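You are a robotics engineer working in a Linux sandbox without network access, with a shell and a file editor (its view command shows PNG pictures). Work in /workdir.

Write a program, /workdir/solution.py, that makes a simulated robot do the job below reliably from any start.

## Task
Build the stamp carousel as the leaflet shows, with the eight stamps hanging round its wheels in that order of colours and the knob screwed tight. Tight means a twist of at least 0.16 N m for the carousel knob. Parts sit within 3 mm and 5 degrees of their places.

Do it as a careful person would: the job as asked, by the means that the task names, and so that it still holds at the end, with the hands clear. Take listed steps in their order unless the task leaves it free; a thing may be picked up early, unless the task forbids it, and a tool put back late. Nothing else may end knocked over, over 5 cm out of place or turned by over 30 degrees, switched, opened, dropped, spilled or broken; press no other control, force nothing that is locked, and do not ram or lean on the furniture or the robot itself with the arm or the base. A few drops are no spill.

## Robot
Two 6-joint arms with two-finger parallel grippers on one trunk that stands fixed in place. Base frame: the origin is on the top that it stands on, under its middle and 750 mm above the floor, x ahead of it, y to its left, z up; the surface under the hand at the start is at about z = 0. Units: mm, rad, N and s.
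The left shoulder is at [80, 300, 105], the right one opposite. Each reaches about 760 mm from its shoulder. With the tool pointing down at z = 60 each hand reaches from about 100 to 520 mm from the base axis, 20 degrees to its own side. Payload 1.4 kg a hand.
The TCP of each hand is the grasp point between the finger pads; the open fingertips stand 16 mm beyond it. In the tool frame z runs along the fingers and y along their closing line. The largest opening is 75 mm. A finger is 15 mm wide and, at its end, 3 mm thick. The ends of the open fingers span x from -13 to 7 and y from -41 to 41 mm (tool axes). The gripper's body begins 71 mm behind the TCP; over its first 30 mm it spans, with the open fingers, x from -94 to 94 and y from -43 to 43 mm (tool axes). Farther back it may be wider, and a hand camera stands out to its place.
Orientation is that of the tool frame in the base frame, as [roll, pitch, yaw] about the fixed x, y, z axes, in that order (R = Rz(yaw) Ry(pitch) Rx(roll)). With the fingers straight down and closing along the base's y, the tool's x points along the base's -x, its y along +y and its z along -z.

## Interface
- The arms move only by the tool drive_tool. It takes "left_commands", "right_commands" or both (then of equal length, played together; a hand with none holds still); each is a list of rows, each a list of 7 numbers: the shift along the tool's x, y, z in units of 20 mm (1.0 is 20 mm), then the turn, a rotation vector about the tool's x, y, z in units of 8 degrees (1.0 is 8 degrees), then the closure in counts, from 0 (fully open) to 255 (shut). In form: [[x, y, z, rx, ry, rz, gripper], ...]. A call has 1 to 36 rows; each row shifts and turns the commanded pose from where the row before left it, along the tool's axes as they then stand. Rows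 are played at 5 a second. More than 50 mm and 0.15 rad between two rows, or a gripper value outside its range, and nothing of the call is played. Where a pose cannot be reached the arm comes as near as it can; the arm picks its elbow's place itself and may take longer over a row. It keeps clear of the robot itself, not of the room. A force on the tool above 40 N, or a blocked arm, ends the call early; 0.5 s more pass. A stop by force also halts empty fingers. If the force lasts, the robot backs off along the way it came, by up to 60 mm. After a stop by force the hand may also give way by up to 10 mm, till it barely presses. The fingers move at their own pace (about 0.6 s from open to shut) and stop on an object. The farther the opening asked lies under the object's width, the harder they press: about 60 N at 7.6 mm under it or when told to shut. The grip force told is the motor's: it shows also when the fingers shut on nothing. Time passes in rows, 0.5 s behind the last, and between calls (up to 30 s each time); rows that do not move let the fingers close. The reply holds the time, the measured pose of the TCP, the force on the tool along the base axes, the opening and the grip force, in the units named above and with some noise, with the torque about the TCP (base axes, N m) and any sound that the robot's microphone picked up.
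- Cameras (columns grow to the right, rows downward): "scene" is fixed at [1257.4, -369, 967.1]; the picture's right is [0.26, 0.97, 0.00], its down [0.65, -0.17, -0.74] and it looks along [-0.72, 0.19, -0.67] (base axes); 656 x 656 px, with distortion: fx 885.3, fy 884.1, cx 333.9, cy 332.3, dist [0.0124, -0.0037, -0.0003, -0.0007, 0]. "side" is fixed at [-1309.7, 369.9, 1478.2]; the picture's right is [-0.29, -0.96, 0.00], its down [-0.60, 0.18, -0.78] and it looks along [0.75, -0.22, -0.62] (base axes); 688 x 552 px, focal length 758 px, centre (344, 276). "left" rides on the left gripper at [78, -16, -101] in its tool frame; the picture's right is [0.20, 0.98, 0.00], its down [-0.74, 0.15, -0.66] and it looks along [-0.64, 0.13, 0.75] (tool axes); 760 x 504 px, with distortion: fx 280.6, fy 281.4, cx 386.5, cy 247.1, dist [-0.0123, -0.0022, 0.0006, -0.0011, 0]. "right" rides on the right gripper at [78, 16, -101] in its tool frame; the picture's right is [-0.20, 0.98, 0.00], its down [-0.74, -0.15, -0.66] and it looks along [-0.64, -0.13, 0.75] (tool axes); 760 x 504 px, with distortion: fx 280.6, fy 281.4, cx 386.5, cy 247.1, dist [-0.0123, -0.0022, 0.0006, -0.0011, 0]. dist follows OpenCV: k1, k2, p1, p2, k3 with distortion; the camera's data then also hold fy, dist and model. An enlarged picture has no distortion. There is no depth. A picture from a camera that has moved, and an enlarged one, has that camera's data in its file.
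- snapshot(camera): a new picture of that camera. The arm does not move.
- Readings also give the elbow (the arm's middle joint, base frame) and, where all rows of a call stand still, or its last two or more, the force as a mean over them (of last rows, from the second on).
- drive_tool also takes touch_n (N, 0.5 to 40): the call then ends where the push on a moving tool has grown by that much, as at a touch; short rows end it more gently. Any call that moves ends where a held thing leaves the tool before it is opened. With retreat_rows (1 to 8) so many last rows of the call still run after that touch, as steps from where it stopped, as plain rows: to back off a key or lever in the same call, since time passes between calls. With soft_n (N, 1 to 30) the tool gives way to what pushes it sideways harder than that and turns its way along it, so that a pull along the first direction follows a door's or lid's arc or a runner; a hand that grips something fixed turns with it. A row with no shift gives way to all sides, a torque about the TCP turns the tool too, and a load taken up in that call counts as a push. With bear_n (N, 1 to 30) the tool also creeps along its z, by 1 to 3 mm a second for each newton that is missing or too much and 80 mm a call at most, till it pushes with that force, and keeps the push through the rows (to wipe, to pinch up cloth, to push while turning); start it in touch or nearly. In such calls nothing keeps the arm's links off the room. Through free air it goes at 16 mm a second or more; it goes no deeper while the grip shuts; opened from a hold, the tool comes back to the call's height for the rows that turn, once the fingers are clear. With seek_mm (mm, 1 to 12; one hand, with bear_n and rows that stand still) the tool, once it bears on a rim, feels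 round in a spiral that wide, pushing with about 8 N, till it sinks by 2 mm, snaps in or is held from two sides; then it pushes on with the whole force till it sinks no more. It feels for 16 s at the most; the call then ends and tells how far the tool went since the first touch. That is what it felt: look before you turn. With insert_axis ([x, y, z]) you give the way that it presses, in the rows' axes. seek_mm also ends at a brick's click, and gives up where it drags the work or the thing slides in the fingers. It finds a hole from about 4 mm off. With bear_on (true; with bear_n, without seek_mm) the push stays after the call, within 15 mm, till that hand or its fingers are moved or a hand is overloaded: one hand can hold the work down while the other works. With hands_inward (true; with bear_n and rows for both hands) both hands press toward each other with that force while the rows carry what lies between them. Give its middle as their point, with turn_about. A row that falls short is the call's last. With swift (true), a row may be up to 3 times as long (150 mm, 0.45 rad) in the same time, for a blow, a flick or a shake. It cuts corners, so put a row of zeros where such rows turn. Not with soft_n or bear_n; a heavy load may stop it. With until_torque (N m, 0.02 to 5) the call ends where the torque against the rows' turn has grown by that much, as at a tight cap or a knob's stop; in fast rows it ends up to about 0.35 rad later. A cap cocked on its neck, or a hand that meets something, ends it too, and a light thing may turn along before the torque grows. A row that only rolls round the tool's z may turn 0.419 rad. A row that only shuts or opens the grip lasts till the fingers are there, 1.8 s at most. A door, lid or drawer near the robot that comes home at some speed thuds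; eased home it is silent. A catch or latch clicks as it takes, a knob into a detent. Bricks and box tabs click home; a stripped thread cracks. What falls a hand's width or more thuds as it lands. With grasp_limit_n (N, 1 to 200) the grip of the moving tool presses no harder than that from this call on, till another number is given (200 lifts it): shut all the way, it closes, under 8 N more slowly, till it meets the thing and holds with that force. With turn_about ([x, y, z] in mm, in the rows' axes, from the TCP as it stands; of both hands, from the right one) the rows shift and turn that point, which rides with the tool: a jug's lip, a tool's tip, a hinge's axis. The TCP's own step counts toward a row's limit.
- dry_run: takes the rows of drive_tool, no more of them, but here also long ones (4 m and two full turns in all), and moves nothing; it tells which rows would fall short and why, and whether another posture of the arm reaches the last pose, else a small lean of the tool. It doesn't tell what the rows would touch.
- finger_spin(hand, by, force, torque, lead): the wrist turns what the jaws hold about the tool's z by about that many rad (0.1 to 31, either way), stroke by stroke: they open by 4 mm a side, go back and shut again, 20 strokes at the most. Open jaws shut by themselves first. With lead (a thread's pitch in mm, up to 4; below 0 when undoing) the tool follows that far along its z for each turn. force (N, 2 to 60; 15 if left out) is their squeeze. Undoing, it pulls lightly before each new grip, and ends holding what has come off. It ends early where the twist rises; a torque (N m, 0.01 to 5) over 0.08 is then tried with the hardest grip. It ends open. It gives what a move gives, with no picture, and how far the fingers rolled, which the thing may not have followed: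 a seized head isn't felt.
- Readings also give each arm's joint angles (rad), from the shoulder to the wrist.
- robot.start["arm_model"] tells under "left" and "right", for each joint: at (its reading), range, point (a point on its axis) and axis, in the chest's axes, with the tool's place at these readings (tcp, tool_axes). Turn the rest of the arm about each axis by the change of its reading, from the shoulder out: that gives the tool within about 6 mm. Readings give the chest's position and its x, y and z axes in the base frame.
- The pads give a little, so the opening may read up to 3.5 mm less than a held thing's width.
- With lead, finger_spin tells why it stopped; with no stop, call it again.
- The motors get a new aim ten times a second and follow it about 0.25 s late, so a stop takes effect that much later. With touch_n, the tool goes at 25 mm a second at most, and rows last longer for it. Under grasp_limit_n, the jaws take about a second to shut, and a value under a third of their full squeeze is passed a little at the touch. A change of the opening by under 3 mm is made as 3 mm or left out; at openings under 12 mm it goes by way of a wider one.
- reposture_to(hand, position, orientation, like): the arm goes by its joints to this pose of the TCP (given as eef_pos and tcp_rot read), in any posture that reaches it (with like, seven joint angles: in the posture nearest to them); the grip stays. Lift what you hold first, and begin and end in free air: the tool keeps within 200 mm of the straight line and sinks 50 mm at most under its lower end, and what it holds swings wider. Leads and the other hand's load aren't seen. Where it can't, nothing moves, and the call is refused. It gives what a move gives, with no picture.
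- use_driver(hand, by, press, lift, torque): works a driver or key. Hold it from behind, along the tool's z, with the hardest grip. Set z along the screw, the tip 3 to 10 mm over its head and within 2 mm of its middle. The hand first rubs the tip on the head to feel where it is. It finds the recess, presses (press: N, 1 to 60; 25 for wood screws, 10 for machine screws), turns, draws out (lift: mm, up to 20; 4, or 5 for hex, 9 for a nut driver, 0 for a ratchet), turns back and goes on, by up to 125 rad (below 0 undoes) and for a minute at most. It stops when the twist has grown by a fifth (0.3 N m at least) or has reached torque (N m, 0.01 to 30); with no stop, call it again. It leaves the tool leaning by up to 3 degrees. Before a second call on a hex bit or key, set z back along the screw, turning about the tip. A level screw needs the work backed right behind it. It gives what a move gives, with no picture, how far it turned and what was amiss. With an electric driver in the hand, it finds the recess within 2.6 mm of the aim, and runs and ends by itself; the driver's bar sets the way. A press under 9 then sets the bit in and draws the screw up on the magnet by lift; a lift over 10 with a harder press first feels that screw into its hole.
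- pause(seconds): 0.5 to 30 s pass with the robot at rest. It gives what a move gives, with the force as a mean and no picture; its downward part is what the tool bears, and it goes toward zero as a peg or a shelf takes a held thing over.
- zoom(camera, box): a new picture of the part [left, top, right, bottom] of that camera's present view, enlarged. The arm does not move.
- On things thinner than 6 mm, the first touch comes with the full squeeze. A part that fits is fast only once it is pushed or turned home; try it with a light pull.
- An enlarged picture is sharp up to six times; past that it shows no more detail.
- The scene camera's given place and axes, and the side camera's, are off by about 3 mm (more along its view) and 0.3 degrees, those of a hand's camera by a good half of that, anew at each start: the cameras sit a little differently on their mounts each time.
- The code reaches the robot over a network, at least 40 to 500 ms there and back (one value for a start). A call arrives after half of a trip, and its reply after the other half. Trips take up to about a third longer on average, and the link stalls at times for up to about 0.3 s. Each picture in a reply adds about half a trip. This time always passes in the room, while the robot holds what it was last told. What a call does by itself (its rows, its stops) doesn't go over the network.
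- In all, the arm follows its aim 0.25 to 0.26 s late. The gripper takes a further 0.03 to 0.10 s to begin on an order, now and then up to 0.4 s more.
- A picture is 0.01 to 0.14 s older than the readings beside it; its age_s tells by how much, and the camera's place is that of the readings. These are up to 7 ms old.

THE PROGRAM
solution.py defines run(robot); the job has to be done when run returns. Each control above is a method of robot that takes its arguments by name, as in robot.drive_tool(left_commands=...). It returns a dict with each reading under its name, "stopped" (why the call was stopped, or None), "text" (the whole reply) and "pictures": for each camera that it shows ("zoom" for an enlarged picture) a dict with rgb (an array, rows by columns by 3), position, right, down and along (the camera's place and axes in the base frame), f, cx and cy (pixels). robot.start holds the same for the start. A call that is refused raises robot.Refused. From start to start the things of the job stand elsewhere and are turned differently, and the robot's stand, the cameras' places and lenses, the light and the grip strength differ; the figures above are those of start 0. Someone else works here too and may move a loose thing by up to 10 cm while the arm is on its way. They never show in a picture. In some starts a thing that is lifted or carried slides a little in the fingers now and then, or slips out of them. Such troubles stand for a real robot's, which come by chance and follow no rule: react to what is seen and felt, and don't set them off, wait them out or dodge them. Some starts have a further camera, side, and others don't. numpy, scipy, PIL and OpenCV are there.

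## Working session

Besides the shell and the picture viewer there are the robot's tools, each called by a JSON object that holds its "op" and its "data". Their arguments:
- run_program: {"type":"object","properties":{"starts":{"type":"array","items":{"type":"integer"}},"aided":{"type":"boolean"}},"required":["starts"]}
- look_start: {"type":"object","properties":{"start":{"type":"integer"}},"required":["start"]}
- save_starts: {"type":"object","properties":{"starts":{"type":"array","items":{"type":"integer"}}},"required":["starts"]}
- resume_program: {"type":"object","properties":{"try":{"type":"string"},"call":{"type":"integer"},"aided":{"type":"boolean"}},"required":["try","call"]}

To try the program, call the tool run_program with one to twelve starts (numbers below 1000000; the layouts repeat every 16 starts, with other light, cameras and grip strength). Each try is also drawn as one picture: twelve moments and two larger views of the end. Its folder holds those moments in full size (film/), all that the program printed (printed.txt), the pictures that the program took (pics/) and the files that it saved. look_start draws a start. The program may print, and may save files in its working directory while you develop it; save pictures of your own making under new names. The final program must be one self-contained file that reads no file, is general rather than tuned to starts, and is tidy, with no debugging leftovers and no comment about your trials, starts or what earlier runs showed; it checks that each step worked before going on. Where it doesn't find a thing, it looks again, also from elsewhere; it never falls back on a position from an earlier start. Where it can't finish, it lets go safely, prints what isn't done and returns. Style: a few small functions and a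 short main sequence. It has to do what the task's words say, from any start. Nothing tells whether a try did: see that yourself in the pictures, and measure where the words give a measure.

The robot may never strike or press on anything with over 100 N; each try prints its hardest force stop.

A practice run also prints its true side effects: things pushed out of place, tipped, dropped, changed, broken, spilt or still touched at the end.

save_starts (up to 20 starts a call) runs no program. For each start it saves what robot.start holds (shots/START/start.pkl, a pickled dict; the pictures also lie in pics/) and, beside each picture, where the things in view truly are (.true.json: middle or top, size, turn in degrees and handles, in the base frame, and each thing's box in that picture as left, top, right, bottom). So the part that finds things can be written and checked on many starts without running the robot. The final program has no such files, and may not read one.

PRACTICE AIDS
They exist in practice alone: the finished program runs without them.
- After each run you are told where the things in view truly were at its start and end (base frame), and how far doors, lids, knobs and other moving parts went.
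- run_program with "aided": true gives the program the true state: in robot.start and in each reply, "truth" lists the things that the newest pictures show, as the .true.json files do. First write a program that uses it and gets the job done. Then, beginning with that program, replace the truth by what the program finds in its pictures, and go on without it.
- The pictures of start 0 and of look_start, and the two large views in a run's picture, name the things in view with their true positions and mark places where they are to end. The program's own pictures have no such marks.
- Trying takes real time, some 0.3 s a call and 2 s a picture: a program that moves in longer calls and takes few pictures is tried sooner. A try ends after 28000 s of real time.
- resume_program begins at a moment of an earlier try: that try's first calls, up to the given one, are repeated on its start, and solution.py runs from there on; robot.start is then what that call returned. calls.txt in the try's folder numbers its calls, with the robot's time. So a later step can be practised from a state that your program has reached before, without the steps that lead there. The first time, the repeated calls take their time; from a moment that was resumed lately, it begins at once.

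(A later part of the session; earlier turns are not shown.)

```bash
cd /workdir && cat src/10_geometry.py src/20_body.py src/30_shapes.py
```

```text
"""Builds the stamp carousel with two arms, guided by their hand cameras.

Lengths are in mm, angles in rad; a pose is a 4 x 4 matrix in the base frame.
"""
from copy import copy
from dataclasses import dataclass
from functools import cache
from itertools import compress, product

import cv2
import numpy as np
from numpy.linalg import inv, norm
from scipy.linalg import block_diag
from scipy.ndimage import gaussian_filter1d, maximum_filter
from scipy.optimize import least_squares, linear_sum_assignment
from scipy.spatial import ConvexHull
from scipy.spatial.distance import cdist

DEG = np.pi / 180
X, Y, Z = np.eye(3)


class Trouble(Exception):
    """A step did not work; it may be tried again."""


# ---------------------------------------------------------------- geometry

def rot(vector):
    return cv2.Rodrigues(np.asarray(vector, float))[0]


def rotvec(matrix):
    return cv2.Rodrigues(np.ascontiguousarray(matrix))[0].ravel()


def unit(v):
    return v / norm(v, axis=-1, keepdims=True)


def frame(R=np.eye(3), p=(0, 0, 0)):
    T = np.eye(4)
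    T[:3, :3], T[:3, 3] = R, p
    return T


def apply(T, points):
    return np.asarray(points) @ T[:3, :3].T + T[:3, 3]


def shifted(T, by):
    return frame(T[:3, :3], T[:3, 3] + by)


def twist(x, centre):
    """The motion that turns by x[3:] about centre and shifts by x[:3]."""
    R = rot(x[3:])
    return frame(R, centre + x[:3] - R @ centre)


def spun(T, angle):
    """The pose turned about its own z."""
    return T @ frame(rot(angle * Z))


def backed(T, way):
    """The pose drawn back along its own z."""
    return shifted(T, -way * T[:3, 2])


def between(A, B, t):
    R = rot(t * rotvec(B[:3, :3] @ A[:3, :3].T)) @ A[:3, :3]
    return frame(R, A[:3, 3] + t * (B[:3, 3] - A[:3, 3]))


def bearing(v):
    return np.arctan2(v[1], v[0])


def level(angle):
    return np.array([np.cos(angle), np.sin(angle), 0])


def tool(p, heading, tilt):
    """Tool pose with a level closing line and the fingers tilted from straight down toward heading."""
    return frame(rot(heading * Z) @ rot((np.pi - tilt) * Y), p)
# ---------------------------------------------------------------- the robot's body

SIDES = {"left": 1, "right": -1}
LOW = np.array([-2.58, -1.536, 0.035, -1.536, -1.536, -2.059])
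HIGH = np.array([2.58, 2.059, 3.054, 1.536, 1.536, 2.059])
UPPER_ARM, FOREARM, WRIST_LINK = 264, np.array([245, 0, 60]), 74
WRIST_TO_TCP = np.array([44, 0, 166.3])
FLANGE = rot(np.pi / 2 * Y)


def shoulder_axis(side):
    return np.array([60.0, 300 * side, 105])


def forward(side, q):
    """Tool pose and the places of shoulder, elbow, both wrist joints and the wrist motor."""
    yaw = rot(q[0] * Z)
    pitches = [yaw @ rot(a * Y) for a in np.cumsum(q[1:4]) - [0, np.pi / 2, np.pi / 2]]
    shoulder = shoulder_axis(side) + 20 * yaw[:, 0]
    elbow = shoulder + UPPER_ARM * pitches[0][:, 2]
    wrist = elbow + pitches[1] @ FOREARM
    knuckle = wrist + WRIST_LINK * pitches[2][:, 0]
    R = pitches[2] @ rot(-q[4] * Z) @ rot(q[5] * X) @ FLANGE
    return frame(R, knuckle + R @ WRIST_TO_TCP), [shoulder, elbow, wrist, knuckle, knuckle + 68 * pitches[2][:, 2]]


def inverse(side, T, least_out=0):
    """Joint angles for a tool pose, limits aside; None where the arm is too short or its wrist is over its base."""
    knuckle = T[:3, 3] - T[:3, :3] @ WRIST_TO_TCP - shoulder_axis(side)
    yaw = bearing(knuckle)
    M = rot(-yaw * Z) @ T[:3, :3] @ FLANGE.T
    pitch = (np.arctan2(-M[2, 0], M[0, 0]) + 2) % (2 * np.pi) - 2
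    out = norm(knuckle[:2]) - 20 - WRIST_LINK * np.cos(pitch)
    up = knuckle[2] + WRIST_LINK * np.sin(pitch)
    fore = norm(FOREARM)
    cosine = (out ** 2 + up ** 2 - UPPER_ARM ** 2 - fore ** 2) / (2 * UPPER_ARM * fore)
    if abs(cosine) > 1 or norm(knuckle[:2]) < least_out:
        return None
    bend = np.arccos(cosine)
    shoulder = np.arctan2(out, up) - np.arctan2(fore * np.sin(bend), UPPER_ARM + fore * cosine)
    elbow = bend + np.arctan2(FOREARM[2], FOREARM[0])
    return np.array([yaw, shoulder, elbow, pitch - shoulder - elbow + np.pi / 2,
                     -np.arcsin(np.clip(M[1, 0], -1, 1)), np.arctan2(-M[1, 2], M[1, 1])])


def finger_balls():
    """One finger as balls [x, y, z, radius] in the tool frame, y counted from its pad."""
    rows = [(14, 3.5, -7), (8, 4, -12), (1, 4.5, -19), (-7, 5.5, -26), (-15, 7, -33),
            (-24, 12, -41), (-36, 17, -60), (-50, 23, -94), (-69, 23, -94)]
    return np.array([[x, t / 2, z, t / 2] for z, t, far in rows
                     for x in np.linspace(7 - t / 2, far + t / 2, int((7 - far - t) / max(5, t)) + 2)])


FINGER = finger_balls()
PALM = np.array([[x, y, -79, 15] for x in (-8, -26, -44, -62, -79) for y in (-28, -10, 10, 28)]
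                + [[-44, 0, z, 32] for z in (-110, -140, -170)] + [[-82, 0, -104, 22]])


def hand_balls(side, gap):
    finger = FINGER + [0, gap / 2, 0, 0]
    camera = [[x, -side * (x + 44) / 8, -112, 8] for x in range(-5, 70, 12)] + [[85, -17.5 * side, -109, 18]]
    return np.vstack([finger, finger * [1, -1, 1, 1], PALM, camera])


def link_balls(joints):
    shoulder, elbow, wrist, knuckle, motor = joints
    t = np.linspace(0, 1, 7)[:, None]
    centres = np.vstack([shoulder + t[4:] * (elbow - shoulder), elbow + t[1:] * (wrist - elbow), knuckle, motor])
    return np.c_[centres, [40, 40, 50, 50, 45, 42, 40, 38, 40, 40, 48]]


def placed(T, balls):
    return np.c_[apply(T, balls[:, :3]), balls[:, 3]]


def cylinder(T, radius, bottom, top):
    """A cylinder along the z of pose T, as [centre, axis, radius, half length]."""
    return [*apply(T, [0, 0, (bottom + top) / 2]), *T[:3, 2], radius, (top - bottom) / 2]


STANDS = np.array([cylinder(frame(), 47, 0, 55), cylinder(frame(), 38, 55, 115),
                   cylinder(frame(p=(-10, 0, 0)), 32, 115, 900)]
                  + [cylinder(frame(p=(60, y, 0)), r, 0, top) for y in (300, -300) for r, top in ((40, 60), (52, 140))])


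def gaps_to(balls, cylinders):
    """Distance from each ball to each cylinder, negative where they overlap."""
    offset = balls[:, None, :3] - cylinders[:, :3]
    along = (offset * cylinders[:, 3:6]).sum(2)
    radial = np.sqrt(np.maximum((offset ** 2).sum(2) - along ** 2, 0)) - cylinders[:, 6]
    axial = abs(along) - cylinders[:, 7]
    inside = np.minimum(np.maximum(radial, axial), 0)
    return np.hypot(np.maximum(radial, 0), np.maximum(axial, 0)) + inside - balls[:, 3:]


def gap_between(balls, others):
    return (cdist(balls[:, :3], others[:, :3]) - balls[:, 3:] - others[:, 3]).min()
# ---------------------------------------------------------------- the parts

class Shape:
    """A solid of revolution about z, given by its profile [radius, height] from the bottom up."""

    def __init__(self, profile, solids, holds=(), rings=(), rests=(), slots=0):
        self.profile = np.array(profile, float)
        self.solids = solids        # cylinders (radius, bottom, top) that enclose it
        self.holds = holds          # (height, width, place on the pads): the first to fit it, the others to hand it over
        self.rings = rings          # further circles that show: bores and changes of colour
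        self.radius, self.height = self.profile.max(0)
        self.rests = [(0, self.height / 2), *rests]     # (tilt, height of its middle) at rest
        self.slots = slots
        self.sketches = {}

    def hides(self, points, eye):
        """Which points the shape hides from the eye, both in its own frame."""
        far = norm(points, axis=1).max(initial=0) + self.radius
        samples = points[:, None] + unit(eye - points)[:, None] * np.geomspace(0.5, far, 40)[:, None]
        heights = self.profile[:, 1] + 1e-4 * np.arange(len(self.profile))
        walls = [np.interp(samples[..., 2] + d, heights, self.profile[:, 0], left=0, right=0) for d in (-0.05, 0.05)]
        return (norm(samples[..., :2], axis=2) + 0.06 < np.minimum(*walls)).any(1)

    def contour(self, eye, step, with_slots=True):
        """Points and tangents of the edges seen from the eye."""
        corners = np.vstack([[0, 0], self.profile, [0, self.height]])
        walls, azimuth, distance = np.diff(corners, axis=0), bearing(eye), norm(eye[:2])
        with_slots = with_slots and self.slots
        edges = [self.slotted_rim(step)] if with_slots else []
        for i, (r, h) in enumerate([*self.profile, *self.rings]):
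            a = np.linspace(0, 2 * np.pi, int(np.clip(2 * np.pi * r / step, 8, 120)), endpoint=False)
            if i < len(self.profile):
                facing = [dh * (distance * np.cos(a) - r) > dr * (eye[2] - h) for dr, dh in walls[i:i + 2]]
                a = a[facing[0] != facing[1]]
            if with_slots and r == self.radius:
                a = a[(abs(np.sin((a + azimuth) * self.slots / 2)) * 2 * r / self.slots > 11) & (h == 0)]
            c, s = np.cos(a + azimuth), np.sin(a + azimuth)
            edges.append((np.c_[r * c, r * s, h + 0 * a], np.c_[-s, c, 0 * a]))
        for (r, h), (dr, dh) in zip(corners, walls):
            cosine = (r + dr / dh * (eye[2] - h)) / (distance + 1e-6) if dh > 0 else 2
            if abs(cosine) < 1:
                n = int(np.clip(np.hypot(dr, dh) / step, 1, 60))
                for out in (level(azimuth + np.arccos(cosine)), level(azimuth - np.arccos(cosine))):
                    wall = out * dr + dh * Z
                    edges.append((out * r + h * Z + (np.arange(n)[:, None] + 0.5) / n * wall, np.tile(unit(wall), (n, 1))))
        points, tangents = (np.vstack(e) for e in zip(*edges))
        seen = ~self.hides(points, eye)
        return points[seen], tangents[seen]

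    def slotted_rim(self, step):
        R = self.radius
        half = np.r_[R - 18 + 6.5 * np.exp(1j * np.linspace(np.pi, 0.93, 8)), R - 8 + 5.2j,
                     R * np.exp(1j * np.linspace(np.arcsin(10.25 / R), np.pi / self.slots, 14))]
        length = np.r_[0, np.cumsum(abs(np.diff(half)) * np.where(np.arange(len(half) - 1) < 9, 1.8, 1))]
        u = np.arange(0.5, length[-1], max(step, 1.5))
        p = np.interp(u, length, half)
        t = np.interp(u + 0.01, length, half) - p
        turns = np.exp(2j * np.pi * np.arange(self.slots) / self.slots)[:, None]
        p, t = ((np.r_[w, w.conj()] * turns).ravel() for w in (p, t / abs(t)))
        return np.c_[p.real, p.imag, np.full(len(p), DISC)], np.c_[t.real, t.imag, np.zeros(len(t))]

    def sketch(self, eye):
        """A coarse contour about the shape's middle, kept for each angle of view."""
        polar = round(np.arccos(eye[2] / norm(eye)) / 0.07)
        if polar not in self.sketches:
            middle = self.height / 2 * Z
            points, tangents = self.contour(middle + rot(0.07 * polar * Y) @ (350 * Z), 3 + self.radius / 12, False)
            self.sketches[polar] = points - middle, tangents
        turn = rot(bearing(eye) * Z).T
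        return [v @ turn for v in self.sketches[polar]]


def wheel_shape(radius, slots):
    return Shape([(radius, 0), (radius, DISC), (12, DISC), (12, 22)], [(radius, 0, DISC), (12, DISC, 22)],
                 [(17, 24, PAD)], rings=[(12, DISC), (4.3, 22)], slots=slots)


PAD, PAD_CORNER = (0, 0, 8), (3, 0, 12)
DISC = 4
ROD_TOP = 182
FOOT = Shape([(60, 0), (60, 10), (4, 16), (4, 171), (2.8, 172), (2.8, 180.5), (2, ROD_TOP)],
             [(60, 0, 16), (4, 16, ROD_TOP)], rings=[(4, 16)])
TUBE = Shape([(9, 0), (9, 55)], [(9, 0, 55)], [(45, 18, PAD), (10, 18, (0, 0, 11))],
             rings=[(4.3, 0), (4.3, 55)], rests=[(90 * DEG, 9)])
LARGE_WHEEL, SMALL_WHEEL = wheel_shape(70, 5), wheel_shape(56, 3)
STAMP = Shape([(13, 0), (13, 2.2), (15, 2.2), (15, 15.2), (4.5, 19.3), (4.5, 44.7), (12, 51.7), (12, 64), (6.9, 69)],
              [(15, 0, 17), (4.5, 17, 48), (12, 48, 69)], [(59, 24, PAD), (9, 30, PAD), (28, 9, (0, 0, 11))],
              rings=[(4.5, 44.7)], rests=[(93.5 * DEG, 13.8)])
KNOB = Shape([(7.8, 0), (7.8, 8.2), (14, 8.2), (14, 20.3), (8.5, 24)], [(7.8, 0, 8.2), (14, 8.2, 24)],
             [(16, 28, PAD), (2.5, 15.6, PAD_CORNER)], rests=[(180 * DEG, 12), (90 * DEG, 14)])
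COLOURS = {"black": (0.39, 0.4, 0.36), "blue": (0.49, 0.81, 1.41), "green": (0.49, 1.4, 0.73), "orange": (1.89, 0.97, 0.31),
           "purple": (0.98, 0.68, 1.32), "red": (1.77, 0.52, 0.41), "white": (1.9, 1.83, 1.69), "yellow": (1.79, 1.46, 0.25)}


@dataclass(eq=False)
class Part:
    shape: Shape
    pose: np.ndarray
    name: str = ""
    colour: np.ndarray = None
    score: float = 0

    def at(self, height):
        return self.pose[:3, 3] + height * self.pose[:3, 2]

    def middle(self):
        return self.at(self.shape.height / 2)

    def upright(self):
        return self.pose[2, 2] > 0.9

    def lying(self):
        return abs(self.pose[2, 2]) < 0.7

    def cylinders(self):
        return [cylinder(self.pose, *solid) for solid in self.shape.solids]

    def balls(self):
        """Balls that roughly fill it."""
        rows = []
        for radius, bottom, top in self.shape.solids:
            if radius > 20:
                rows += [[*(radius - 5) * level(a)[:2], top / 2, 5] for a in np.arange(24) * np.pi / 12]
            else:
                rows += [[0, 0, h, radius] for h in np.linspace(bottom + radius / 2, top - radius / 2, 4)]
        return placed(self.pose, np.array(rows))

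    def hides(self, points, eye):
        """Which points lie behind its cylinders."""
        local = apply(inv(self.pose), points)
        ray = apply(inv(self.pose), eye) - local
        nearest = -(local[:, :2] * ray[:, :2]).sum(1) / (ray[:, :2] ** 2).sum(1)
        behind = np.zeros(len(points), bool)
        for radius, *ends in self.shape.solids:
            enter, leave = np.sort([(h - local[:, 2]) / (ray[:, 2] + 1e-9) for h in ends], axis=0).clip(0.004, 1)
            t = nearest.clip(enter, leave)[:, None]
            behind |= (leave > enter) & (norm((local + t * ray)[:, :2], axis=1) < radius)
        return behind

    def spine(self):
        return self.at(np.linspace(0, self.shape.height, 7)[:, None])

    def moved(self, motion):
        return Part(self.shape, motion @ self.pose, self.name, self.colour, self.score)

    def turned(self, angle):
        return Part(self.shape, spun(self.pose, angle), self.name, self.colour, self.score)

    def flipped(self):
        return self.moved(twist(np.r_[0, 0, 0, np.pi * (Z if self.lying() else X)], self.middle()))

    def box(self, margin):
        """The corners of a box round it."""
        r = self.shape.radius + margin
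        return apply(self.pose, list(product((-r, r), (-r, r), (-margin, self.shape.height + margin))))
```

```bash
cd /workdir && cat src/40_vision.py src/45_find.py
```

```text
# ---------------------------------------------------------------- pictures

def camera_pose(picture):
    return frame(rot(rotvec(np.array([picture["right"], picture["down"], picture["along"]]).T)), picture["position"])


class View:
    """A picture with its camera; what the robot itself hides is masked."""

    def __init__(self, picture, pose, robot_balls):
        self.picture, self.rgb, self.pose = picture, picture["rgb"], pose
        self.f, self.centre = picture["f"], np.array([picture["cx"], picture["cy"]])
        self.size = np.array(self.rgb.shape[1::-1])
        self.image = np.sqrt(self.rgb.astype(np.float32) + 6) * 16
        self.fields, self.tones = {}, {}
        self.mask = ~self.silhouette([[*ball[:3], *unit(ball[:3] - self.eye()), ball[3], 0] for ball in robot_balls], 0.7)

    def silhouette(self, cylinders, margin=0):
        image = np.zeros(self.rgb.shape[:2], np.uint8)
        circle = np.array([level(a) for a in np.arange(12) * np.pi / 6])
        for *values, radius, half in cylinders:
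            centre, axis = np.reshape(values, (2, 3))
            across = unit(np.cross(axis, self.pose[:3, 1] + 0.01))
            rim = centre + (radius + margin) * circle @ [across, np.cross(axis, across), axis]
            ends = np.vstack([rim - (half + margin) * axis, rim + (half + margin) * axis])
            if self.depth(ends).min() > 15:
                cv2.fillConvexPoly(image, cv2.convexHull(self.px(ends).astype(np.int32)), 1)
        return image > 0

    def cover(self, cylinders):
        """Leaves what these cylinders hide out of all further searches."""
        self.mask, self.fields = self.mask & ~self.silhouette(cylinders, 1), {}

    def tone(self, shape):
        """For each pixel, from 0 to 1: whether it is wooden (for a stamp) or black (for the other parts)."""
        if not self.tones:
            smooth = cv2.blur(self.rgb, (3, 3)).astype(np.float32) + 4
            red, green, blue = np.moveaxis(smooth, 2, 0)
            grey = smooth.max(2)
            around = cv2.dilate(cv2.resize(grey, None, fx=1 / 12, fy=1 / 12, interpolation=cv2.INTER_AREA), np.ones((15, 15)))
            around = cv2.resize(cv2.blur(around, (5, 5)), tuple(self.size))
            self.tones = {True: np.clip(5 * np.minimum(red - blue, 4 * (red - green)) / red - 0.4, 0, 1),
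                          False: np.clip(2.8 - 4 * (2 * grey - smooth.min(2)) / around, 0, 1)}
        return self.tones[shape is STAMP]

    def tone_at(self, shape, points):
        x, y = np.moveaxis(self.px(points).clip(0, self.size - 1).astype(int), -1, 0)
        return self.tone(shape)[y, x]

    def eye(self):
        return self.pose[:3, 3]

    def depth(self, points):
        return (points - self.eye()) @ self.pose[:3, 2]

    def px(self, points):
        local = (np.asarray(points, float) - self.eye()) @ self.pose[:3, :3]
        return self.f * local[..., :2] / np.maximum(local[..., 2:], 1) + self.centre

    def sees(self, points):
        u = self.px(points)
        inside = ((u > 3) & (u < self.size - 4)).all(-1)
        u = np.where(inside[..., None], u, 0).astype(int)
        return inside & self.mask[u[..., 1], u[..., 0]]

    def normals(self, points, tangents):
        t = unit(self.px(points + 0.01 * tangents) - self.px(points) + 1e-12)
        return np.c_[t[:, 1], -t[:, 0]]

    def field(self, blur):
        """The edges as complex numbers: strength up to 1, and twice their normal's angle."""
        if blur not in self.fields:
            smooth = cv2.GaussianBlur(self.image, (0, 0), 1.0)
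            gx, gy = cv2.Sobel(smooth, -1, 1, 0) / 8, cv2.Sobel(smooth, -1, 0, 1) / 8
            xx, yy, xy = ((a * b).sum(2) for a, b in ((gx, gx), (gy, gy), (gx, gy)))
            z = np.dstack([xx - yy, 2 * xy]) * (self.mask / (xx + yy + 20))[..., None]
            z = cv2.GaussianBlur(z, (0, 0), blur) * max(1, blur / 1.5)
            z[[0, -1]] = z[:, [0, -1]] = 0
            self.fields[blur] = (z[..., 0] + 1j * z[..., 1]).astype(np.complex64).ravel()
        return self.fields[blur]

    def scores(self, points, tangents, shifts, blur):
        """How well a contour fits the edges, for each of many small shifts (of all its points, or of each)."""
        n = self.normals(points, tangents)
        K = (np.array([[self.f, 0, self.centre[0] + 0.5], [0, self.f, self.centre[1] + 0.5], [0, 0, 1]])
             @ self.pose[:3, :3].T).astype(np.float32)
        here, there = (points - self.eye()).astype(np.float32) @ K.T, shifts.astype(np.float32) @ K.T
        x, y, depth = (here[:, i] + there[..., i] for i in range(3))
        x, y = (np.clip(u / np.maximum(depth, 1), 0, size - 1).astype(np.int32) for u, size in zip((x, y), self.size))
        wanted = ((n[:, 0] - 1j * n[:, 1]) ** 2).astype(np.complex64)
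        return (self.field(blur).take(y * int(self.size[0]) + x) @ wanted).real / len(n)

    def outline(self, part, others, step_px):
        """The part's edges that neither itself, the others nor the robot hide."""
        eye = apply(inv(part.pose), self.eye())
        points, tangents = part.shape.contour(eye, step_px * norm(eye) / self.f)
        points, tangents = apply(part.pose, points), tangents @ part.pose[:3, :3].T
        seen = self.sees(points)
        for other in others:
            if other is not part and seen.any():
                seen[seen] = ~other.hides(points[seen], self.eye())
        return points[seen], tangents[seen]

    def edges(self, pixels, normals, reach):
        """For each pixel, the way along its normal to the likeliest edge, and that edge's weight."""
        way = np.arange(-reach - 3, reach + 3.01, 0.5)
        rows = []
        for aside in (-1.5, 0, 1.5):
            u = (pixels + aside * normals[:, ::-1] * [-1, 1])[:, None] + normals[:, None] * way[:, None]
            rows.append(cv2.remap(self.image, u.astype(np.float32), None, cv2.INTER_LINEAR, borderMode=cv2.BORDER_REPLICATE))
        slope = 2 * norm(gaussian_filter1d(sum(rows) / 3, 1.6, axis=1, order=1), axis=2)
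        askew = norm(gaussian_filter1d(rows[2] - rows[0], 1.6, axis=1), axis=2)[:, 6:-6] / 2
        a, b, c, way = slope[:, 5:-7], slope[:, 6:-6], slope[:, 7:-5], way[6:-6]
        merit = np.sqrt(b) * np.exp(-0.7 * (way / reach) ** 2) * ((b >= a) & (b >= c) & (b > 1.5) & (b > askew))
        best = np.arange(len(pixels)), merit.argmax(1)
        a, b, c = a[best], b[best], c[best]
        return way[best[1]] + 0.25 * (a - c) / np.minimum(a - 2 * b + c, -1e-6), (merit[best] > 0) * b ** 2 / (b ** 2 + 16)

    def colour(self, point, radius):
        x, y = self.px(point).clip(0, self.size - 1).astype(int)
        r = max(1, int(radius * self.f / max(self.depth(point), 30)))
        return np.median(self.rgb[max(y - r, 0):y + r + 1, max(x - r, 0):x + r + 1].reshape(-1, 3), axis=0)


def spread(sigma, axes=np.eye(3)):
    """Three shifts and three turns along the axes, as the columns of a matrix: how far a pose may be off."""
    return np.kron(np.eye(2), axes) * np.maximum(sigma, 1e-6)


@dataclass(eq=False)
class Freedom:
    """How some parts may be off together, in all views or in one: about a centre, by the columns of the doubt."""
    parts: list
    centre: np.ndarray
    doubt: np.ndarray
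    view: View = None
    x = np.zeros(6)

    def moves(self, part, view):
        return part in self.parts and self.view in (None, view)


class Fit:
    """Lays the outlines of parts on the edges in pictures, as far as their freedoms allow."""

    def __init__(self, parts):
        self.parts, self.freedoms, self.hits = list(parts), [], {}

    def free(self, *args):
        freedom = Freedom(*args)
        self.freedoms = sorted([*self.freedoms, freedom], key=lambda f: (f.view is not None, len(f.parts)))
        return freedom

    def motion(self, part, view=None, first=0):
        motion = np.eye(4)
        for freedom in self.freedoms[first:]:
            if freedom.moves(part, view):
                motion = twist(freedom.x, freedom.centre) @ motion
        return motion

    def placed(self, part, view=None):
        return part.moved(self.motion(part, view))

    def pivot(self, freedom, view):
        return apply(self.motion(freedom.parts[0], view, self.freedoms.index(freedom)), freedom.centre)

    def outlines(self, view, parts, step_px):
        """For each of the parts, its edges in the view."""
        placed_now = {part: self.placed(part, view) for part in self.parts}
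        return [view.outline(placed_now[part], placed_now.values(), step_px) for part in parts]

    def search(self, view, freedom):
        """Sets a freedom roughly, within twice its doubt."""
        draws = np.random.default_rng(0).uniform(-2, 2, (2500 if np.sum(norm(freedom.doubt, axis=0) > 1e-5) > 1 else 100, 6))
        draws[0] = 0
        for blur, width in ((5, 1), (3, 0.35), (1.5, 0.12)):
            points, tangents = (np.vstack(e) for e in zip(*self.outlines(view, freedom.parts, 7)))
            if len(points) >= 10:
                some = slice(None, None, len(points) // 300 + 1)
                x = width * draws @ freedom.doubt.T
                shifts = x[:, None, :3] + np.cross(x[:, None, 3:], points[some] - self.pivot(freedom, view))
                scores = view.scores(points[some], tangents[some], shifts, blur) - 0.002 * width ** 2 * (draws ** 2).sum(1)
                freedom.x = freedom.x + x[scores.argmax()]

    def equations(self, view, part, points, tangents, reach):
        """For each point: how the freedoms move it across its edge, how a wider part does, its misfit and weight."""
        pixels, normals = view.px(points), view.normals(points, tangents)
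        slack = 1 + 0.15 * view.f / norm(points - view.eye(), axis=1).mean()
        G = np.stack([((view.px(points + 0.01 * e) - pixels) * normals).sum(1) * 100 for e in (X, Y, Z)], 1) / slack
        J = [f.moves(part, view) * np.c_[G, np.cross(points - self.pivot(f, view), G)] @ f.doubt for f in self.freedoms]
        pose = self.placed(part, view).pose
        outward = unit(apply(inv(pose), points) * [1, 1, 0] + 1e-9) @ pose[:3, :3].T
        way, weight = view.edges(pixels, normals, reach * slack)
        return np.hstack(J), 0.15 * (G * outward).sum(1, keepdims=True), way / slack, weight

    def align(self, views):
        """Sets all freedoms finely. A part may look a little wider than it is, so widths say little about depth."""
        for reach in (5, 3, 2, 2):
            blocks = {(view, part): self.equations(view, part, *edges, reach) for view in views
                      for part, edges in zip(self.parts, self.outlines(view, self.parts, 4)) if len(edges[0]) > 3}
            if not blocks:
                return
            J, wider, way, weight = zip(*blocks.values())
            J, way, weight = np.c_[np.vstack(J), block_diag(*wider)], np.concatenate(way), np.concatenate(weight)
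            x = np.r_[np.ravel([np.linalg.solve(f.doubt, f.x) for f in self.freedoms]), np.zeros(len(blocks))]
            step = 0 * x
            for scale in np.maximum(reach / np.array([1.5, 2, 3, 3]), 1.2):
                w = weight / (1 + ((way - J @ step) / scale) ** 2) ** 2
                step = np.linalg.solve(J.T @ (J * w[:, None]) + np.eye(len(x)), J.T @ (w * way) - x)
            for i, freedom in enumerate(self.freedoms):
                freedom.x = freedom.x + freedom.doubt @ step[6 * i:6 * i + 6]
        hits = (abs(way - J @ step) < 1) & (weight > 0.2)
        self.hits = dict(zip(blocks, np.split(hits, np.cumsum([len(w) for w in wider]))))

    def share(self, parts, view=None):
        """The share of these parts' outline that lies on edges, in one view or in all."""
        hits = np.concatenate([[], *(h for (v, p), h in self.hits.items() if p in parts and view in (None, v))])
        return hits.sum() / max(len(hits), 16)


def fit(view, part, doubt, centre=None):
    """The part moved onto its outline in the view, with the share of the outline that fits as its score."""
    fitting = Fit([part])
    fitting.search(view, fitting.free([part], part.middle() if centre is None else centre, doubt))
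    fitting.align([view])
    found = fitting.placed(part)
    found.score = fitting.share([part])
    return found
# ---------------------------------------------------------------- finding things

STEP, TILE = 4, 15
GRID = np.stack(np.meshgrid(np.arange(-60, 780, STEP), np.arange(-570, 570, STEP), [4], indexing="ij"), -1)[:, :, 0]


def resting(shape, rest, place, yaw):
    """A part at rest on a surface at the place; yaw is where its top points if it lies."""
    R = rot(yaw * Z) @ rot(rest[0] * Y)
    return Part(shape, frame(R, place + rest[1] * Z - shape.height / 2 * R[:, 2]))


def scan(view, shape, rest, blur=2.5):
    """For each place of GRID: how well the shape at rest fits there (NaN if out of view), and at which yaw."""
    lying = abs(np.sin(rest[0])) > 0.5
    yaws = np.arange(0, 180 if shape is TUBE else 360, 15) * DEG if lying else [0.0]
    middles = GRID + rest[1] * Z
    seen = view.sees(middles) & (norm(middles - view.eye(), axis=2) < 750)
    fits, turns = np.full(seen.shape, np.nan), np.zeros(seen.shape)
    for i, j in product(*(range(0, n, TILE) for n in seen.shape)):
        tile = np.s_[i:i + TILE, j:j + TILE]
        places = middles[tile][seen[tile]]
        if len(places):
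            centre, scores = places.mean(0), []
            for yaw in yaws:
                R = rot(yaw * Z) @ rot(rest[0] * Y)
                points, tangents = shape.sketch((view.eye() - centre) @ R)
                scores.append(view.scores(centre + points @ R.T, tangents @ R.T, (places - centre)[:, None], blur))
            fits[tile][seen[tile]], turns[tile][seen[tile]] = np.max(scores, 0), np.take(yaws, np.argmax(scores, 0))
    tone = view.tone_at(shape, GRID + (10 if shape is FOOT else rest[1]) * Z)
    if shape is KNOB:
        tone *= 1 - np.mean([view.tone_at(shape, middles + 32 * level(a)) for a in np.arange(8) * np.pi / 4], 0)
    return fits * (0.3 + 0.7 * maximum_filter(tone, 3)), turns


def peaks(fits, count):
    fits = np.nan_to_num(fits)
    cells = np.argwhere((fits == maximum_filter(fits, 7)) & (fits > 0.05))
    return sorted(map(tuple, cells), key=lambda c: -fits[c])[:count]


def fit_foot(view, foot):
    """Fits the foot in a view whose camera may be off by several degrees."""
    for sigma in ([10, 10, 10, 0.05, 0.05, 0], [3, 3, 3, 0.02, 0.02, 0]):
        foot = fit(view, foot, spread(sigma))
    return foot


def find_foot(view):
    """The best fit of the foot anywhere in a view that is not calibrated yet."""
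    told, guesses = view.pose, []
    for error in np.arange(-7.5, 8, 2.5) * DEG:
        view.pose = told @ frame(rot(error * X))
        fits = scan(view, FOOT, FOOT.rests[0], 3)[0]
        guesses += [(fits[c], resting(FOOT, FOOT.rests[0], GRID[c], 0).moved(told @ inv(view.pose))) for c in peaks(fits, 2)]
    view.pose = told
    found = [fit_foot(view, foot) for _, foot in sorted(guesses, key=lambda g: -g[0])[:6]]
    for foot in found:
        foot.score *= looks_right(view, foot)
    return max(found, key=lambda foot: foot.score, default=None)


def looks_right(view, part):
    """From 0 to 1: whether the part has its tone and, if it is all black, stands out from what is around it."""
    solid = part.cylinders()[-1:] if part.shape.slots else part.cylinders()[:1 if part.shape is FOOT else 2]
    inside, near, far = (view.silhouette(solid, margin) & view.mask for margin in (-2, 2, 6))
    share = [view.tone(part.shape)[region].sum() / (region.sum() + 1) for region in (inside, far & ~near)]
    return np.clip(0.3 + 1.4 * share[0] if part.shape is STAMP or part.shape.slots else 0.4 + share[0] - share[1], 0.3, 1)


def turned_to_fit(view, wheel):
    """The wheel turned so that its slots lie on the picture's."""
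    yaws = np.arange(-180, 180, 2 * wheel.shape.slots) * DEG / wheel.shape.slots
    turned = [wheel.turned(yaw) for yaw in yaws]
    points, tangents = wheel.shape.slotted_rim(1.5)
    return max(turned, key=lambda w: view.scores(apply(w.pose, points), tangents @ w.pose[:3, :3].T, np.zeros((1, 1, 3)), 2))


def rest_doubt(part, reach):
    """How far a part that stands or lies on a level surface may be off."""
    lean = 0.07 if part.lying() else 0.004
    return spread([reach] * 3 + [lean, lean, 0.02 * bool(part.shape.slots)], part.pose[:3, :3])


def fit_resting(view, guess):
    """Fits a part at rest, and rates the fit."""
    part = fit(view, guess, rest_doubt(guess, 4))
    if guess.shape.slots:
        part = fit(view, turned_to_fit(view, part), rest_doubt(part, 1))
    in_sight = view.sees(part.spine()).mean()
    part.score *= looks_right(view, part) * min(1, in_sight + 0.3)
    return part


def guesses(views, shape, rest, count):
    """The likeliest places of a shape at this rest, as two views agree on them."""
    fits, turns = np.nan_to_num(np.array([scan(view, shape, rest) for view in views])).swapaxes(0, 1)
    agreed = cv2.GaussianBlur(np.sort(maximum_filter(fits, (1, 3, 3)), 0)[-2:].mean(0), (0, 0), 1)
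    found = []
    for i, j in peaks(agreed, count):
        yaw = turns[fits[:, i, j].argmax(), i, j]
        ends = (0, np.pi) if 1 < rest[0] < 2 and shape is not TUBE else (0,)
        found += [resting(shape, rest, GRID[i, j], yaw + end) for end in ends]
    return found


def confirm(views, guess):
    """The guess placed and rated by the nearest views that show it, and its fits in those that agree."""
    seeing = sorted((v for v in views if v.sees(guess.middle())), key=lambda v: norm(guess.middle() - v.eye()))
    fits = sorted(((fit_resting(v, guess), v) for v in seeing[:4]), key=lambda pair: -pair[0].score)
    if not fits:
        return guess, []
    best = fits[0][0]
    score = 0.6 * best.score + 0.4 * (fits[1][0].score if len(fits) > 1 else 0.4)
    fits = [(part, view) for part, view in fits if part.score >= 0.7 * best.score]
    weights, places = [np.diag([0.01, 0.01, 1])], [guess.middle()]
    for part, view in fits:
        ray = unit(part.middle() - view.eye())
        weights.append(np.eye(3) - 0.97 * np.outer(ray, ray))
        places.append(part.middle())
    middle = np.linalg.solve(sum(weights), sum(w @ p for w, p in zip(weights, places)))
    colour = np.median([view.colour(part.at(59), 6) / (view.colour(part.at(30), 2).mean() + 1) for part, view in fits], axis=0)
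    return Part(guess.shape, shifted(best.pose, middle - best.middle()), colour=colour, score=score), fits


def find_parts(views, shape, count):
    """Up to count parts of the shape, which are then covered in the views."""
    found, doubtful = [], []

    def accept(candidates, least):
        for part, fits in sorted(candidates, key=lambda c: -c[0].score):
            if len(found) < count and part.score > least and all(norm(part.middle() - p.middle()) > 22 for p in found):
                found.append(part)
                for fitted, view in fits:
                    view.cover(fitted.cylinders())

    for rest in shape.rests:
        if len(found) < count:
            candidates = [confirm(views, g) for g in guesses(views, shape, rest, count - len(found) + 5)]
            debug("candidates", shape.height, rest, np.array([c[0].score for c in candidates]))  # DEBUG
            accept(candidates, 0.8)
            doubtful += candidates
    accept(doubtful, 0.6)
    return found


def name_stamps(stamps, names):
    """Gives each stamp the one of these colours that its head has, judged against its wooden neck."""
    misfit = np.log([s.colour + 0.05 for s in stamps])[:, None] - np.log([np.add(COLOURS[n], 0.05) for n in names])
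    misfit -= 0.5 * misfit.mean(2, keepdims=True)
    for i, j in zip(*linear_sum_assignment((misfit ** 2).sum(2))):
        stamps[i].name = names[j]
```

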